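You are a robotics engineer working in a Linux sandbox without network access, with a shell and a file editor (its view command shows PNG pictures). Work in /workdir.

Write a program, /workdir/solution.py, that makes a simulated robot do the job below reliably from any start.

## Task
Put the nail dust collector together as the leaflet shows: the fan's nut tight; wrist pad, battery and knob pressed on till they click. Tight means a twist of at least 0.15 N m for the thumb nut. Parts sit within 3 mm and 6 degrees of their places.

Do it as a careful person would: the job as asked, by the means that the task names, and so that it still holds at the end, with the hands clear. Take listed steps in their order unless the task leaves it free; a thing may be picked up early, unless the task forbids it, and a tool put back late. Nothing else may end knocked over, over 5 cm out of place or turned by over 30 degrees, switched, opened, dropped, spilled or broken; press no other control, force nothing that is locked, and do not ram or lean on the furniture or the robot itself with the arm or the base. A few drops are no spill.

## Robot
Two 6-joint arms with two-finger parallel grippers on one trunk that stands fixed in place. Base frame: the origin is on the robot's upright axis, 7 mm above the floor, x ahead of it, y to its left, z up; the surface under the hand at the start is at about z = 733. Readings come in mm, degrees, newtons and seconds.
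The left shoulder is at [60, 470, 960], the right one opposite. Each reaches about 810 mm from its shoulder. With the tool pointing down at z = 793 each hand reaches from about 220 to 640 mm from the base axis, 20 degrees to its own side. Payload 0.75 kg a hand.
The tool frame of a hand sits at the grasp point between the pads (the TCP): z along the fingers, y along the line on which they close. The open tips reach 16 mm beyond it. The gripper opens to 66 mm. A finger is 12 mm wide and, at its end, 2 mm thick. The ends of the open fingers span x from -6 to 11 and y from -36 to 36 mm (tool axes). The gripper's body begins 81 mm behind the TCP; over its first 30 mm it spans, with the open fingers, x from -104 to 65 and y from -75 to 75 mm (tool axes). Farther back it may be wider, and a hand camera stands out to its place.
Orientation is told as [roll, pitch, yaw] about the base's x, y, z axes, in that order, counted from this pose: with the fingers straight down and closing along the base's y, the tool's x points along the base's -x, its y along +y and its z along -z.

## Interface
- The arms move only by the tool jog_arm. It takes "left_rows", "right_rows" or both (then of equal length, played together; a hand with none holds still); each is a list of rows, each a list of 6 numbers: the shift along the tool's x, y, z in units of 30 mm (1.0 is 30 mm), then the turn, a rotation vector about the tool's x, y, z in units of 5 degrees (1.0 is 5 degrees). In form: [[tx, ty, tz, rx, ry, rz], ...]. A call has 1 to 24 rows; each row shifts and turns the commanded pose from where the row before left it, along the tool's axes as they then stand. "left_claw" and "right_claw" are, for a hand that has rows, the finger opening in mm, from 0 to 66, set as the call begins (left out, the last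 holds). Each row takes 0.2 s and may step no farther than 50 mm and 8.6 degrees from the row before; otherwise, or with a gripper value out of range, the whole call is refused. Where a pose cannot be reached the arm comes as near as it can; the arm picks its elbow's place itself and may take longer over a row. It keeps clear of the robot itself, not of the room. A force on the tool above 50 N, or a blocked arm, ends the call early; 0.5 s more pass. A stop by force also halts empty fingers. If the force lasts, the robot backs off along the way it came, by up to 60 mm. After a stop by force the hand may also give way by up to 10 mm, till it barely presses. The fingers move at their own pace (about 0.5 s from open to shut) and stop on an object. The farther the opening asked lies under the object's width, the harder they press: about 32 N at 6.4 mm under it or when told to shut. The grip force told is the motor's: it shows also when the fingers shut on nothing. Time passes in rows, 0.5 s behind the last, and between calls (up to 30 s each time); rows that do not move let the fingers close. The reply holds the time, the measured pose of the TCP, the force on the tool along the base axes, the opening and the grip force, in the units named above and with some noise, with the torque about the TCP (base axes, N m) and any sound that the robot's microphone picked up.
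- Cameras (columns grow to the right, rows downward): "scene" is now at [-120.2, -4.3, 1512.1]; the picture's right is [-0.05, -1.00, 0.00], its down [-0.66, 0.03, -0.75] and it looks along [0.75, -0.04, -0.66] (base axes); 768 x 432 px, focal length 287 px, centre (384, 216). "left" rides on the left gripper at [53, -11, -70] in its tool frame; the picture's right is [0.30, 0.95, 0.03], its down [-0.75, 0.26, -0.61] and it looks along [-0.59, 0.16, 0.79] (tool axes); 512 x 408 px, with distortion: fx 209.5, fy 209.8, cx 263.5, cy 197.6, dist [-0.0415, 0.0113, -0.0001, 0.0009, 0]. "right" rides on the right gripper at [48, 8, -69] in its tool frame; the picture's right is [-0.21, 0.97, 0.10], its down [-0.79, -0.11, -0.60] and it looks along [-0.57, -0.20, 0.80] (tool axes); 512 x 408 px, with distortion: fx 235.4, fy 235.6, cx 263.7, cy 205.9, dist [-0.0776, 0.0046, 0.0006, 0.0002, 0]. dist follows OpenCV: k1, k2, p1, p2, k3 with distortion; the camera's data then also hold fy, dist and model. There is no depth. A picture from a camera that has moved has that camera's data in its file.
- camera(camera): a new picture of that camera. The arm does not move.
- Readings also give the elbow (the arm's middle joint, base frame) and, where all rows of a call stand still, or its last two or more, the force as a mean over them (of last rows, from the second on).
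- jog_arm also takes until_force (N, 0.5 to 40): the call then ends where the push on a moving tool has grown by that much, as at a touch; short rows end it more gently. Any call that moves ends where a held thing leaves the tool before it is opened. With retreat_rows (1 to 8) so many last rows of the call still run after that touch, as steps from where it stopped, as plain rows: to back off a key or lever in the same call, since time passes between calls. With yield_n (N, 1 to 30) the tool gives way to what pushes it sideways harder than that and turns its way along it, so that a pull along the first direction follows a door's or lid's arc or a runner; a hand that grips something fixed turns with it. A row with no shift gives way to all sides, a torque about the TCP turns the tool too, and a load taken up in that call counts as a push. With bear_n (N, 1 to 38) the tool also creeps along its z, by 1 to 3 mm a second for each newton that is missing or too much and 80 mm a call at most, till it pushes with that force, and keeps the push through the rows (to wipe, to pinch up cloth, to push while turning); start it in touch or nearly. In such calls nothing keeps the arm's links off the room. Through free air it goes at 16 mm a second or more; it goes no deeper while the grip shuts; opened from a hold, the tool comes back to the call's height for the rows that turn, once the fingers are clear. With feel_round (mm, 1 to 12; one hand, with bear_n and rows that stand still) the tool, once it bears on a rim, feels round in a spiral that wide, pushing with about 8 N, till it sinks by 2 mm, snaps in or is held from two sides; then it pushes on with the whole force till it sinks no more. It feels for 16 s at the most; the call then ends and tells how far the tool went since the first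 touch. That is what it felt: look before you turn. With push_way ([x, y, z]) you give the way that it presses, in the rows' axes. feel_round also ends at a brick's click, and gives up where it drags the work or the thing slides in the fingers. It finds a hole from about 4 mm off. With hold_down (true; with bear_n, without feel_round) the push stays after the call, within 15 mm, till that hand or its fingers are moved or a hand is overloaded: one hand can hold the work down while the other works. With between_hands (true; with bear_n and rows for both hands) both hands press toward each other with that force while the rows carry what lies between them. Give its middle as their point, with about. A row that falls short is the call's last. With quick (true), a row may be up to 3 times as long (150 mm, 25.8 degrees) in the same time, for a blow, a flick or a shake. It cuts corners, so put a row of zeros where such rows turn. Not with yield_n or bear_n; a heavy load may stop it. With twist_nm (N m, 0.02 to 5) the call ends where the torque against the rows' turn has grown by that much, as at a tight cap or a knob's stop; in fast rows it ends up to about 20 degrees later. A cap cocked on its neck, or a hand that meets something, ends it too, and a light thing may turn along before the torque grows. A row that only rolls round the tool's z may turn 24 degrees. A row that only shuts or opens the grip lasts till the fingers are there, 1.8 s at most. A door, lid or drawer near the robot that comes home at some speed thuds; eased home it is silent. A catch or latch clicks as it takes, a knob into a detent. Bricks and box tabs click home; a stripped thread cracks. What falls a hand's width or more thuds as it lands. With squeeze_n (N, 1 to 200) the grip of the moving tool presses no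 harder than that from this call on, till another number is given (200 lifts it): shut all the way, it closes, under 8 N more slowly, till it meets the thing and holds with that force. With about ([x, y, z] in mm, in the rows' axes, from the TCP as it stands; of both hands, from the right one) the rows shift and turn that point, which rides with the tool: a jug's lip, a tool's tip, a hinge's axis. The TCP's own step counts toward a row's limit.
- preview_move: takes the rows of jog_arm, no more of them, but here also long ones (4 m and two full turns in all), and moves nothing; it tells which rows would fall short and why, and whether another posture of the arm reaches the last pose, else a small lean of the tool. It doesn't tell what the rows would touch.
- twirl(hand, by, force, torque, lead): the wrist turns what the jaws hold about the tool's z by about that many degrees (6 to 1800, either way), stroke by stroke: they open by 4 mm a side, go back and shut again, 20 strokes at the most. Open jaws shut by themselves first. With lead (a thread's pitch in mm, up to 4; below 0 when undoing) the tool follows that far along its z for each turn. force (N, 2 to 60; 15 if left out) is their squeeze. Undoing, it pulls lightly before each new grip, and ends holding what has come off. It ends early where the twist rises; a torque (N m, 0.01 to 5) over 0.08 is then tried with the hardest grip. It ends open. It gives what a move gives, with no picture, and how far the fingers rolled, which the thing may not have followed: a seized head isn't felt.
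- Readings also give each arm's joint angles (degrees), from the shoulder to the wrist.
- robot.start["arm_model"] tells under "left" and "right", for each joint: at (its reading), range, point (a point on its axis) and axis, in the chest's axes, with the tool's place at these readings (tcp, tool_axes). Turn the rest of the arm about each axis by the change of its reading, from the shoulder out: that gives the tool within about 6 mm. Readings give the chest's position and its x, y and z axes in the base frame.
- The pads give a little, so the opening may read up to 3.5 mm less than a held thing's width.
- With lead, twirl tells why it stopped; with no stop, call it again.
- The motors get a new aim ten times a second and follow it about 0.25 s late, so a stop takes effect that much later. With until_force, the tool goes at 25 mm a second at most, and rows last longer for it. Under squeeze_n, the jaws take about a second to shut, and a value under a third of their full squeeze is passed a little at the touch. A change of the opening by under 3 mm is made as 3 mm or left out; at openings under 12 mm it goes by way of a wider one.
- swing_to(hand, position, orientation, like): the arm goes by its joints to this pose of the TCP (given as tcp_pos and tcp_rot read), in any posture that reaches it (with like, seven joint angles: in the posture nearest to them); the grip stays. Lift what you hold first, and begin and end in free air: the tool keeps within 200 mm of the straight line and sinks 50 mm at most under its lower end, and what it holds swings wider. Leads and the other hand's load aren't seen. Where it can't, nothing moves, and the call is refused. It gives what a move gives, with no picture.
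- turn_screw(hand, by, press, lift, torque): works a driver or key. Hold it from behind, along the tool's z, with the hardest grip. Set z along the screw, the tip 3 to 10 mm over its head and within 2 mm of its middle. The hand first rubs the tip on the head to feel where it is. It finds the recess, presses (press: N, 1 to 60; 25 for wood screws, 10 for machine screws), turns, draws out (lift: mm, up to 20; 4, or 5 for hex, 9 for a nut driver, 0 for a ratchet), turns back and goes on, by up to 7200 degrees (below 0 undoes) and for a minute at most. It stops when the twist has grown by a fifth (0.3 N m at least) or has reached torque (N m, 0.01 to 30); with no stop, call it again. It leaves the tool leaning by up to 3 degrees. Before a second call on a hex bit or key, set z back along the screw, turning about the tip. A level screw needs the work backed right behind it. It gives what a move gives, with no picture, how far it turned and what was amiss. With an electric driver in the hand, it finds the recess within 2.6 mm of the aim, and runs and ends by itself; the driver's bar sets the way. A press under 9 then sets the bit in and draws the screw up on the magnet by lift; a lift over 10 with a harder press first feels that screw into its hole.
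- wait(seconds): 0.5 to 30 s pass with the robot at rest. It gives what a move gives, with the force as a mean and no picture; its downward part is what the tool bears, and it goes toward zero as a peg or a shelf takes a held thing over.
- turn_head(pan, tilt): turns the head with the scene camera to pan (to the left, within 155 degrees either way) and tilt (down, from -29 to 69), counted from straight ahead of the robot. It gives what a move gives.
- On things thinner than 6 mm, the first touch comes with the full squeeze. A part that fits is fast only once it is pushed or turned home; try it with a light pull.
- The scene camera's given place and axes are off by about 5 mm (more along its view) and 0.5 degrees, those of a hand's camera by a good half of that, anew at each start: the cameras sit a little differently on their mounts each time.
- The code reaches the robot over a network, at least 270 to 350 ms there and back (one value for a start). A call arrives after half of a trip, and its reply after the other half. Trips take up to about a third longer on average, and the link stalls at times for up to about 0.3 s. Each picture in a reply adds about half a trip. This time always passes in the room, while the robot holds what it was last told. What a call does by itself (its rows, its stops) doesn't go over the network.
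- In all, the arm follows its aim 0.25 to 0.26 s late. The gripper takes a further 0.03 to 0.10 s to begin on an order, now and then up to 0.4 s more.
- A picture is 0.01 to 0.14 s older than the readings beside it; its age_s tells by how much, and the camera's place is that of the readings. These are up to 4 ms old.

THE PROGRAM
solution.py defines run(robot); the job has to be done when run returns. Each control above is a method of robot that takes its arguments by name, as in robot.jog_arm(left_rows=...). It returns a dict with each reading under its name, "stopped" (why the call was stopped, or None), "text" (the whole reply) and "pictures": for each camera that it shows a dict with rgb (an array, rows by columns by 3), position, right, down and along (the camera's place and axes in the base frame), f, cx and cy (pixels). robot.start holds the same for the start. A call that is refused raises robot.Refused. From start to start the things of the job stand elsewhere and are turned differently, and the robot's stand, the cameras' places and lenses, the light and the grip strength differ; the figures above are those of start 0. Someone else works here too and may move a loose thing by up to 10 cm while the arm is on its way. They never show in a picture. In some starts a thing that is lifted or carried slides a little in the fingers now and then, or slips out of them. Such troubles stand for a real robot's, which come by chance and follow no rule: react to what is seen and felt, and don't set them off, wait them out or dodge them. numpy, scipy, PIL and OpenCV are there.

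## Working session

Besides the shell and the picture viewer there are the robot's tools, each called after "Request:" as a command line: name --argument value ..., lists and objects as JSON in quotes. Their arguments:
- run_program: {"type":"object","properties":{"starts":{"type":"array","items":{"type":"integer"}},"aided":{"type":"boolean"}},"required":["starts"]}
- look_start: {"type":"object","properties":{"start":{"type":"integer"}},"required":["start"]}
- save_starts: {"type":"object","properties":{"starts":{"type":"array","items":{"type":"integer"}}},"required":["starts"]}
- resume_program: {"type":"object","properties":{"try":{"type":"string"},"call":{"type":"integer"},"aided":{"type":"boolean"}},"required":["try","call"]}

Start 0 reads:
time: 0.0
left_tcp_pos: [375.5, 299.5, 1055.8]
left_tcp_rot: [0.3, 0.6, 0.0]
left_wrist_force: [-0.8, 0.0, 0.1]
left_moment: [-0.03, 0.01, 0.0]
left_grip_width: 66.1
left_finger_force: 0.2
left_joint angles: [28.4, 0.2, 0.0, 90.6, 0.1, 89.9, 28.3]
left_elbow: [113.0, 441.1, 1260.0]
right_tcp_pos: [284.4, -60.2, 1061.1]
right_tcp_rot: [-0.7, 0.3, 0.0]
right_wrist_force: [0.0, -0.5, -0.9]
right_moment: [0.05, -0.03, -0.03]
right_grip_width: 66.1
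right_finger_force: 0.1
right_joint angles: [61.3, 23.4, 0.0, 57.2, 0.0, 100.2, 61.3]
right_elbow: [142.9, -317.9, 1212.0]
chest position: [-0.0, 0.1, 960.1]
chest axes: [[1.0, 0.0, 0.0], [0.0, 1.0, 0.0], [0.0, 0.0, 1.0]]
head pan, tilt: [-2.9, 41.2]
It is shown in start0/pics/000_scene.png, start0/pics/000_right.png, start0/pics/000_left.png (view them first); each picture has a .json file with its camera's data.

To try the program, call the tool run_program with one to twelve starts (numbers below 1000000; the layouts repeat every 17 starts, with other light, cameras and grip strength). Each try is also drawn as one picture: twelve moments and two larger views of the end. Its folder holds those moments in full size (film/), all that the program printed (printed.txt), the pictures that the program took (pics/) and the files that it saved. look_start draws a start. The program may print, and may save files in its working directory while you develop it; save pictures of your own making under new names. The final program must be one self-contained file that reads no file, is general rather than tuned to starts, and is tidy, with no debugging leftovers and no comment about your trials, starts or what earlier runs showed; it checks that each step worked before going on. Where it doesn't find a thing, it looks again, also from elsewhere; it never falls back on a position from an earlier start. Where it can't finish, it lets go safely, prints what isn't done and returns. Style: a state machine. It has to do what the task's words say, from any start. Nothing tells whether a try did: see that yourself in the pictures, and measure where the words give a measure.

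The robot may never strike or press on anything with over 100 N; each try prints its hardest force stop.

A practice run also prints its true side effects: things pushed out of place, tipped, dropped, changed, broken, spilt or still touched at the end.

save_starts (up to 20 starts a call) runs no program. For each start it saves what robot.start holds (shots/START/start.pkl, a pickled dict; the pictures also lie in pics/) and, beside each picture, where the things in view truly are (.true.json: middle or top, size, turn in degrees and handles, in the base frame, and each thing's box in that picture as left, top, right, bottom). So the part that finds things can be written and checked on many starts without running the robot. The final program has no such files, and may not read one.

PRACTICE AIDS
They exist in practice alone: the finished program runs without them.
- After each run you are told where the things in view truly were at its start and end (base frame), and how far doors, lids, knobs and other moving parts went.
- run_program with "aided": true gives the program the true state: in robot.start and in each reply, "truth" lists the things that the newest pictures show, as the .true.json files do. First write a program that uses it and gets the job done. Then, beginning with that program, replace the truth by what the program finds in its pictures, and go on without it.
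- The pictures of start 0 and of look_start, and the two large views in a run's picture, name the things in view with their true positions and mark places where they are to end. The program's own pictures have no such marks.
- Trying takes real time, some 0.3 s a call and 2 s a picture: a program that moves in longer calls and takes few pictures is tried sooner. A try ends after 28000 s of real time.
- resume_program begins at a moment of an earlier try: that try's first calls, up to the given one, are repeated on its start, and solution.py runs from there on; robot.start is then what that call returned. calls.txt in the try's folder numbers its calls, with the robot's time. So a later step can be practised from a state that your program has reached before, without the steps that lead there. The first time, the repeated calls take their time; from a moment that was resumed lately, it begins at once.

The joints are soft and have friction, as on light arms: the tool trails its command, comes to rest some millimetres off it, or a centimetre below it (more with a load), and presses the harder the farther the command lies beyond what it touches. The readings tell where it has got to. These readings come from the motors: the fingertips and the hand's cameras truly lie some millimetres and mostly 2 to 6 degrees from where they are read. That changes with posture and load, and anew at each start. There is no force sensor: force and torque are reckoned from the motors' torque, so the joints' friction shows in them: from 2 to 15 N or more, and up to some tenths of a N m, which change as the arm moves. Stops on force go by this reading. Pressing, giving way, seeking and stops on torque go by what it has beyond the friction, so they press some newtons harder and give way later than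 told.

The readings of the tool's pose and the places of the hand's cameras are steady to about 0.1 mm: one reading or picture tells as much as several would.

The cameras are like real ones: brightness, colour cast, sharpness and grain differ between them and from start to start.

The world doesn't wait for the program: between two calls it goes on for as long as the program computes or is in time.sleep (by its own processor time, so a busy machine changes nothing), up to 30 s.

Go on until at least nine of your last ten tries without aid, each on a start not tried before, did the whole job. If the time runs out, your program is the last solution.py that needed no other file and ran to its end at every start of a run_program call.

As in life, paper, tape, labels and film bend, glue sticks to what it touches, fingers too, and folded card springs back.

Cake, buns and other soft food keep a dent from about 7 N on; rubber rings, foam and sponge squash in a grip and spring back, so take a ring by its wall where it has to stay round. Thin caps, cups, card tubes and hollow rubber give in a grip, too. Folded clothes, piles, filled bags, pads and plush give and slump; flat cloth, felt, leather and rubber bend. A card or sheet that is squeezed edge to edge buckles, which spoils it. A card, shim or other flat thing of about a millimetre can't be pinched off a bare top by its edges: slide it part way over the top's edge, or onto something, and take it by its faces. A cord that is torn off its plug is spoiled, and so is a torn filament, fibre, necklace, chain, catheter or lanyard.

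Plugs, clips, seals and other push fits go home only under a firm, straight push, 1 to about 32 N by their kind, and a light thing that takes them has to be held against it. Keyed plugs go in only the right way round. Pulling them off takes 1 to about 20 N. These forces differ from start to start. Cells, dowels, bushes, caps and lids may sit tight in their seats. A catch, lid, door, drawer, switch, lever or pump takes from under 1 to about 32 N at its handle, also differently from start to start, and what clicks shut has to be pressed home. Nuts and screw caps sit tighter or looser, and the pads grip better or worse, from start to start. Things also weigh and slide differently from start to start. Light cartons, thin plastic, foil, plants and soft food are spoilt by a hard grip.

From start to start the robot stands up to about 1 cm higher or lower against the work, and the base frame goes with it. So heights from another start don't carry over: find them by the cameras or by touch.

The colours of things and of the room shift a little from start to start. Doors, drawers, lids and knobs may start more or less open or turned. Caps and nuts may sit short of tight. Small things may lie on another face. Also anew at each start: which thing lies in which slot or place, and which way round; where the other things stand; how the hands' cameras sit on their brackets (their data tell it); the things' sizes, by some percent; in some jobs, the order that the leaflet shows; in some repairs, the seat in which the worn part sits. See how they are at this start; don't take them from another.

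```bash
cd /workdir; ls -laR . | head -50; cat start0/pics/*.json; nproc; python3 -c "import cv2, scipy, numpy; print(cv2.__version__, scipy.__version__, numpy.__version__)"
```

```text
.:
total 16
drwxr-xr-x  4 agent agent 4096 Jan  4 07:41 .
drwxr-xr-x 22 root  root  4096 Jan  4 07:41 ..
drwxr-xr-x  2 agent agent 4096 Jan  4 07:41 pics
drwxr-xr-x  3 agent agent 4096 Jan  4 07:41 start0

./pics:
total 8
drwxr-xr-x 2 agent agent 4096 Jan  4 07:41 .
drwxr-xr-x 4 agent agent 4096 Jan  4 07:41 ..

./start0:
total 12
drwxr-xr-x 3 agent agent 4096 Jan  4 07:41 .
drwxr-xr-x 4 agent agent 4096 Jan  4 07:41 ..
drwxr-xr-x 2 agent agent 4096 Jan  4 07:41 pics

./start0/pics:
total 992
drwxr-xr-x 2 agent agent   4096 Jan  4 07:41 .
drwxr-xr-x 3 agent agent   4096 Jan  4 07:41 ..
-rw-r--r-- 1 agent agent    275 Jan  1  1970 000_left.json
-rw-r--r-- 1 agent agent 278757 Jan  1  1970 000_left.png
-rw-r--r-- 1 agent agent    275 Jan  1  1970 000_right.json
-rw-r--r-- 1 agent agent 312090 Jan  1  1970 000_right.png
-rw-r--r-- 1 agent agent    196 Jan  1  1970 000_scene.json
-rw-r--r-- 1 agent agent 393329 Jan  1  1970 000_scene.png
{"position": [323.7, 287.2, 1126.8], "right": [-0.3003, 0.9536, -0.022], "down": [0.7592, 0.2529, 0.5997], "along": [0.5775, 0.1634, -0.7999], "f": 209.5, "cx": 263.5, "cy": 197.6, "fy": 209.8, "dist": [-0.0415, 0.0113, -0.0001, 0.0009, 0], "model": "radial", "age_s": 0.033}{"position": [237.8, -51.6, 1129.9], "right": [0.2076, 0.9722, -0.109], "down": [0.7976, -0.1037, 0.5942], "along": [0.5663, -0.2103, -0.7969], "f": 235.4, "cx": 263.7, "cy": 205.9, "fy": 235.6, "dist": [-0.0776, 0.0046, 0.0006, 0.0002, 0], "model": "radial", "age_s": 0.051}{"position": [-120.2, -4.3, 1512.1], "right": [-0.0505, -0.9987, 0.0], "down": [-0.6582, 0.0333, -0.7521], "along":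 [0.7511, -0.038, -0.6591], "f": 286.8, "cx": 384.0, "cy": 216.0, "age_s": 0.047}2
4.12.0 1.16.1 2.3.5
```

View /workdir/start0/pics/000_scene.png

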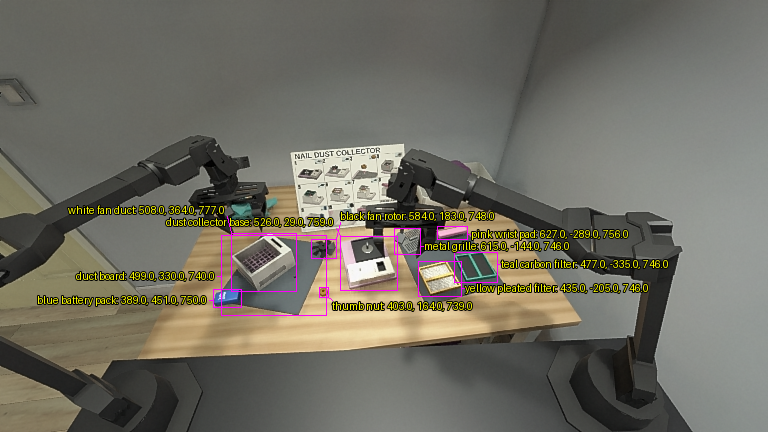

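View /workdir/start0/pics/000_right.png

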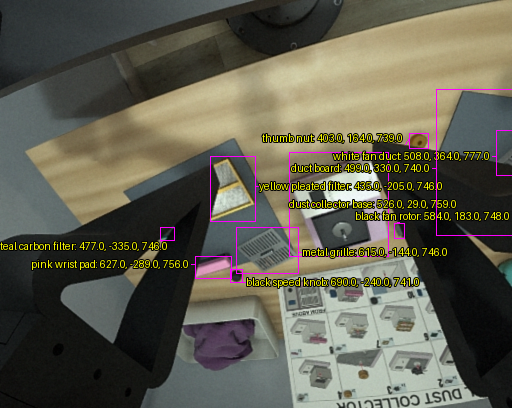

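View /workdir/start0/pics/000_left.png

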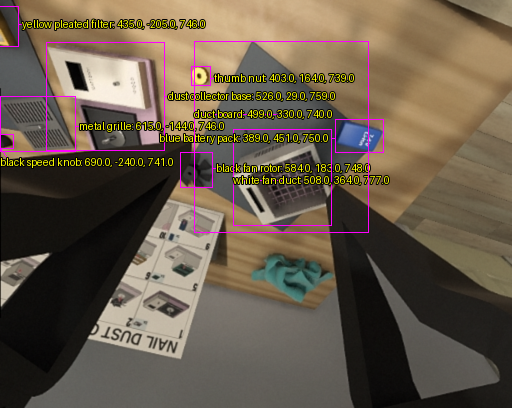

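Request:
save_starts --starts '[0,1,2,3,4,5,6,7,8,9,10,11,12,13,14,15,16,17,18,19]'

```text
shots/0: start.pkl, pics/000_scene.true.json, pics/000_right.true.json, pics/000_left.true.json
shots/1: start.pkl, pics/000_scene.true.json, pics/000_right.true.json, pics/000_left.true.json
shots/2: start.pkl, pics/000_scene.true.json, pics/000_right.true.json, pics/000_left.true.json
shots/3: start.pkl, pics/000_scene.true.json, pics/000_right.true.json, pics/000_left.true.json
shots/4: start.pkl, pics/000_scene.true.json, pics/000_right.true.json, pics/000_left.true.json
shots/5: start.pkl, pics/000_scene.true.json, pics/000_right.true.json, pics/000_left.true.json
shots/6: start.pkl, pics/000_scene.true.json, pics/000_right.true.json, pics/000_left.true.json
shots/7: start.pkl, pics/000_scene.true.json, pics/000_right.true.json, pics/000_left.true.json
shots/8: start.pkl, pics/000_scene.true.json, pics/000_right.true.json, pics/000_left.true.json
shots/9: start.pkl, pics/000_scene.true.json, pics/000_right.true.json, pics/000_left.true.json
shots/10: start.pkl, pics/000_scene.true.json, pics/000_right.true.json, pics/000_left.true.json
shots/11: start.pkl, pics/000_scene.true.json, pics/000_right.true.json, pics/000_left.true.json
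shots/12: start.pkl, pics/000_scene.true.json, pics/000_right.true.json, pics/000_left.true.json
shots/13: start.pkl, pics/000_scene.true.json, pics/000_right.true.json, pics/000_left.true.json
shots/14: start.pkl, pics/000_scene.true.json, pics/000_right.true.json, pics/000_left.true.json
shots/15: start.pkl, pics/000_scene.true.json, pics/000_right.true.json, pics/000_left.true.json
shots/16: start.pkl, pics/000_scene.true.json, pics/000_right.true.json, pics/000_left.true.json
shots/17: start.pkl, pics/000_scene.true.json, pics/000_right.true.json, pics/000_left.true.json
shots/18: start.pkl, pics/000_scene.true.json, pics/000_right.true.json, pics/000_left.true.json
shots/19: start.pkl, pics/000_scene.true.json, pics/000_right.true.json, pics/000_left.true.json
```

```bash
cd /workdir; ls -R shots/0; cat shots/0/pics/000_scene.true.json; echo; cat shots/0/pics/000_right.true.json; python3 -c "
import pickle
d=pickle.load(open('shots/0/start.pkl','rb'))
for k,v in d.items():
    if k!='pictures': print(k, ':', v)
for k,v in d['pictures'].items():
    print(k, {a:(b if a!='rgb' else b.shape) for a,b in v.items()})
"
```

```text
shots/0:
pics
start.pkl

shots/0/pics:
000_left.json
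000_left.png
000_left.true.json
000_right.json
000_right.png
000_right.true.json
000_scene.json
000_scene.png
000_scene.true.json
{"time_s": 0.0, "things": [{"name": "dust collector base", "centre": [526.0, 29.0, 759.0], "size": [207.0, 157.0, 53.0], "yaw": -168.0, "tilt": 0, "foot_top_z": [733.0, 786.0], "box": [340, 236, 397, 290]}, {"name": "black fan rotor", "centre": [584.0, 183.0, 748.0], "size": [87.0, 88.0, 19.0], "yaw": -47.0, "tilt": 0, "foot_top_z": [738.0, 758.0], "box": [311, 239, 336, 258]}, {"name": "white fan duct", "centre": [508.0, 364.0, 777.0], "size": [121.0, 144.0, 77.0], "yaw": 47.0, "tilt": 0, "foot_top_z": [738.0, 815.0], "box": [231, 233, 296, 291]}, {"name": "teal carbon filter", "centre": [477.0, -335.0, 746.0], "size": [104.0, 104.0, 15.0], "yaw": 8.0, "tilt": 0, "foot_top_z": [738.0, 754.0], "box": [454, 252, 497, 282]}, {"name": "yellow pleated filter", "centre": [435.0, -205.0, 746.0], "size": [104.0, 104.0, 15.0], "yaw": 104.0, "tilt": 0, "foot_top_z": [738.0, 754.0], "box": [418, 261, 461, 296]}, {"name": "metal grille", "centre": [615.0, -144.0, 746.0], "size": [104.0, 104.0, 15.0], "yaw": 116.0, "tilt": 0, "foot_top_z": [738.0, 754.0], "box": [394, 228, 420, 254]}, {"name": "thumb nut", "centre": [403.0, 164.0, 739.0], "size": [27.0, 27.0, 12.0], "yaw": -66.0, "tilt": 0, "foot_top_z": [733.0, 745.0], "box": [319, 287, 328, 297]}, {"name": "pink wrist pad", "centre": [627.0, -289.0, 756.0], "size": [115.0, 27.0, 32.0], "yaw": -76.0, "tilt": 0, "foot_top_z": [740.0, 772.0], "box": [437, 226, 467, 239]}, {"name": "blue battery pack", "centre": [389.0, 451.0, 750.0], "size": [38.0, 23.0, 67.0], "yaw": -170.0, "tilt": 90, "foot_top_z": [738.0, 762.0], "box": [213, 289, 241, 307]}, {"name": "black speed knob", "centre": [690.0, -240.0, 741.0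], "size": [27.0, 27.0, 17.0], "yaw": -60.0, "tilt": 0, "foot_top_z": [733.0, 750.0]}, {"name": "duct board", "centre": [499.0, 330.0, 740.0], "size": [273.0, 288.0, 14.0], "yaw": -103.0, "tilt": 0, "foot_top_z": [733.0, 747.0], "box": [221, 235, 326, 315]}]}
{"time_s": 0.0, "things": [{"name": "dust collector base", "centre": [526.0, 29.0, 759.0], "size": [207.0, 157.0, 53.0], "yaw": -168.0, "tilt": 0, "foot_top_z": [733.0, 786.0], "box": [289, 152, 388, 256]}, {"name": "black fan rotor", "centre": [584.0, 183.0, 748.0], "size": [87.0, 88.0, 19.0], "yaw": -47.0, "tilt": 0, "foot_top_z": [738.0, 758.0], "box": [394, 223, 404, 238]}, {"name": "white fan duct", "centre": [508.0, 364.0, 777.0], "size": [121.0, 144.0, 77.0], "yaw": 47.0, "tilt": 0, "foot_top_z": [738.0, 815.0], "box": [496, 130, 552, 175]}, {"name": "teal carbon filter", "centre": [477.0, -335.0, 746.0], "size": [104.0, 104.0, 15.0], "yaw": 8.0, "tilt": 0, "foot_top_z": [738.0, 754.0], "box": [160, 227, 174, 240]}, {"name": "yellow pleated filter", "centre": [435.0, -205.0, 746.0], "size": [104.0, 104.0, 15.0], "yaw": 104.0, "tilt": 0, "foot_top_z": [738.0, 754.0], "box": [210, 156, 255, 221]}, {"name": "metal grille", "centre": [615.0, -144.0, 746.0], "size": [104.0, 104.0, 15.0], "yaw": 116.0, "tilt": 0, "foot_top_z": [738.0, 754.0], "box": [236, 227, 298, 273]}, {"name": "thumb nut", "centre": [403.0, 164.0, 739.0], "size": [27.0, 27.0, 12.0], "yaw": -66.0, "tilt": 0, "foot_top_z": [733.0, 745.0], "box": [409, 133, 428, 148]}, {"name": "pink wrist pad", "centre": [627.0, -289.0, 756.0], "size": [115.0, 27.0, 32.0], "yaw": -76.0, "tilt": 0, "foot_top_z": [740.0, 772.0], "box": [195, 256, 231, 278]}, {"name": "blue battery pack", "centre": [389.0, 451.0, 750.0], "size": [38.0, 23.0, 67.0], "yaw": -170.0, "tilt":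 90, "foot_top_z": [738.0, 762.0]}, {"name": "black speed knob", "centre": [690.0, -240.0, 741.0], "size": [27.0, 27.0, 17.0], "yaw": -60.0, "tilt": 0, "foot_top_z": [733.0, 750.0], "box": [230, 269, 242, 282]}, {"name": "duct board", "centre": [499.0, 330.0, 740.0], "size": [273.0, 288.0, 14.0], "yaw": -103.0, "tilt": 0, "foot_top_z": [733.0, 747.0], "box": [436, 89, 553, 235]}]}stopped : None
text : time: 0.0
left_tcp_pos: [375.5, 299.5, 1055.8]
left_tcp_rot: [0.3, 0.6, 0.0]
left_wrist_force: [-0.8, 0.0, 0.1]
left_moment: [-0.03, 0.01, 0.0]
left_grip_width: 66.1
left_finger_force: 0.2
left_joint angles: [28.4, 0.2, 0.0, 90.6, 0.1, 89.9, 28.3]
left_elbow: [113.0, 441.1, 1260.0]
right_tcp_pos: [284.4, -60.2, 1061.1]
right_tcp_rot: [-0.7, 0.3, 0.0]
right_wrist_force: [0.0, -0.5, -0.9]
right_moment: [0.05, -0.03, -0.03]
right_grip_width: 66.1
right_finger_force: 0.1
right_joint angles: [61.3, 23.4, 0.0, 57.2, 0.0, 100.2, 61.3]
right_elbow: [142.9, -317.9, 1212.0]
chest position: [-0.0, 0.1, 960.1]
chest axes: [[1.0, 0.0, 0.0], [0.0, 1.0, 0.0], [0.0, 0.0, 1.0]]
head pan, tilt: [-2.9, 41.2]
time : 0.0
left_tcp_pos : [375.5, 299.5, 1055.8]
left_tcp_rot : [0.3, 0.6, 0.0]
left_wrist_force : [-0.8, 0.0, 0.1]
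left_moment : [-0.03, 0.01, 0.0]
left_grip_width : 66.1
left_finger_force : 0.2
left_joint angles : [28.4, 0.2, 0.0, 90.6, 0.1, 89.9, 28.3]
left_elbow : [113.0, 441.1, 1260.0]
right_tcp_pos : [284.4, -60.2, 1061.1]
right_tcp_rot : [-0.7, 0.3, 0.0]
right_wrist_force : [0.0, -0.5, -0.9]
right_moment : [0.05, -0.03, -0.03]
right_grip_width : 66.1
right_finger_force : 0.1
right_joint angles : [61.3, 23.4, 0.0, 57.2, 0.0, 100.2, 61.3]
right_elbow : [142.9, -317.9, 1212.0]
chest position : [-0.0, 0.1, 960.1]
chest axes : [[1.0, 0.0, 0.0], [0.0, 1.0, 0.0], [0.0, 0.0, 1.0]]
head pan, tilt : [-2.9, 41.2]
arm_model : {'left': {'at': [28.36, 0.22, 0.0, 90.56, 0.06, 89.86, 28.34], 'range': [[-175.0, 175.0], [-104.0, 70.0], [0.0, 0.0], [2.0, 178.0], [-175.0, 175.0], [-105.0, 126.0], [-175.0, 175.0]], 'point': [[60.0, 470.0, -48.1], [60.0, 470.0, 0.0], [60.0, 470.0, 0.0], [113.4, 441.2, 299.8], [289.4, 346.2, 297.0], [377.4, 298.7, 295.7], [376.3, 299.1, 190.9]], 'axis': [[0.0, 0.0, -1.0], [0.475, 0.88, 0.0], [0.0, 0.0, 0.0], [0.475, 0.88, 0.0], [-0.8799, 0.475, 0.0137], [0.475, 0.88, -0.001], [0.0104, -0.0045, 0.9999]], 'slides': [False, False, False, False, False, False, False], 'tcp': [375.4, 299.6, 95.9], 'tool_axes': [[-1.0, -0.0005, 0.0096], [-0.0004, 1.0, 0.0045], [-0.0096, 0.0045, -0.9999]]}, 'right': {'at': [61.32, 23.4, 0.0, 57.17, -0.02, 100.22, 61.3], 'range': [[-175.0, 175.0], [-104.0, 70.0], [0.0, 0.0], [2.0, 178.0], [-175.0, 175.0], [-105.0, 126.0], [-175.0, 175.0]], 'point': [[60.0, -470.0, -48.0], [60.0, -470.0, 0.0], [60.0, -470.0, 0.0], [143.4, -317.5, 251.7], [238.1, -144.4, 284.4], [285.5, -57.9, 300.8], [284.8, -59.2, 196.1]], 'axis': [[0.0, 0.0, 1.0], [-0.8773, 0.4799, 0.0], [0.0, 0.0, 0.0], [-0.8773, 0.4799, 0.0], [0.4735, 0.8654, 0.1638], [-0.8773, 0.48, -0.0003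], [-0.0064, -0.0123, -0.9999]], 'slides': [False, False, False, False, False, False, False], 'tcp': [284.3, -60.3, 101.1], 'tool_axes': [[-1.0, 0.0005, 0.0056], [0.0004, 0.9999, -0.0123], [-0.0056, -0.0123, -0.9999]]}}
scene {'position': array([-120.2,   -4.3, 1512.1]), 'right': array([-0.0505, -0.9987,  0.    ]), 'down': array([-0.6582,  0.0333, -0.7521]), 'along': array([ 0.7511, -0.038 , -0.6591]), 'f': 286.8, 'cx': 384.0, 'cy': 216.0, 'age_s': 0.047, 'rgb': (432, 768, 3)}
right {'position': array([ 237.8,  -51.6, 1129.9]), 'right': array([ 0.2076,  0.9722, -0.109 ]), 'down': array([ 0.7976, -0.1037,  0.5942]), 'along': array([ 0.5663, -0.2103, -0.7969]), 'f': 235.4, 'cx': 263.7, 'cy': 205.9, 'fy': 235.6, 'dist': array([-0.0776,  0.0046,  0.0006,  0.0002,  0.    ]), 'model': 'radial', 'age_s': 0.051, 'rgb': (408, 512, 3)}
left {'position': array([ 323.7,  287.2, 1126.8]), 'right': array([-0.3003,  0.9536, -0.022 ]), 'down': array([0.7592, 0.2529, 0.5997]), 'along': array([ 0.5775,  0.1634, -0.7999]), 'f': 209.5, 'cx': 263.5, 'cy': 197.6, 'fy': 209.8, 'dist': array([-0.0415,  0.0113, -0.0001,  0.0009,  0.    ]), 'model': 'radial', 'age_s': 0.033, 'rgb': (408, 512, 3)}
```

```bash
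cd /workdir; python3 -c "
from PIL import Image
ims=[Image.open(f'shots/{i}/pics/000_scene.png').crop((170,120,570,350)).resize((800,460),Image.LANCZOS) for i in range(20)]
for k in range(0,20,6):
    W=Image.new('RGB',(1600,1380))
    for j,im in enumerate(ims[k:k+6]): W.paste(im,((j%2)*800,(j//2)*460))
    W.save(f'pics/ov{k}.png')
"; pip list 2>/dev/null; free -g
```

```text
               total        used        free      shared  buff/cache   available
Mem:               3           0           3           0           0           3
Swap:              0           0           0
```

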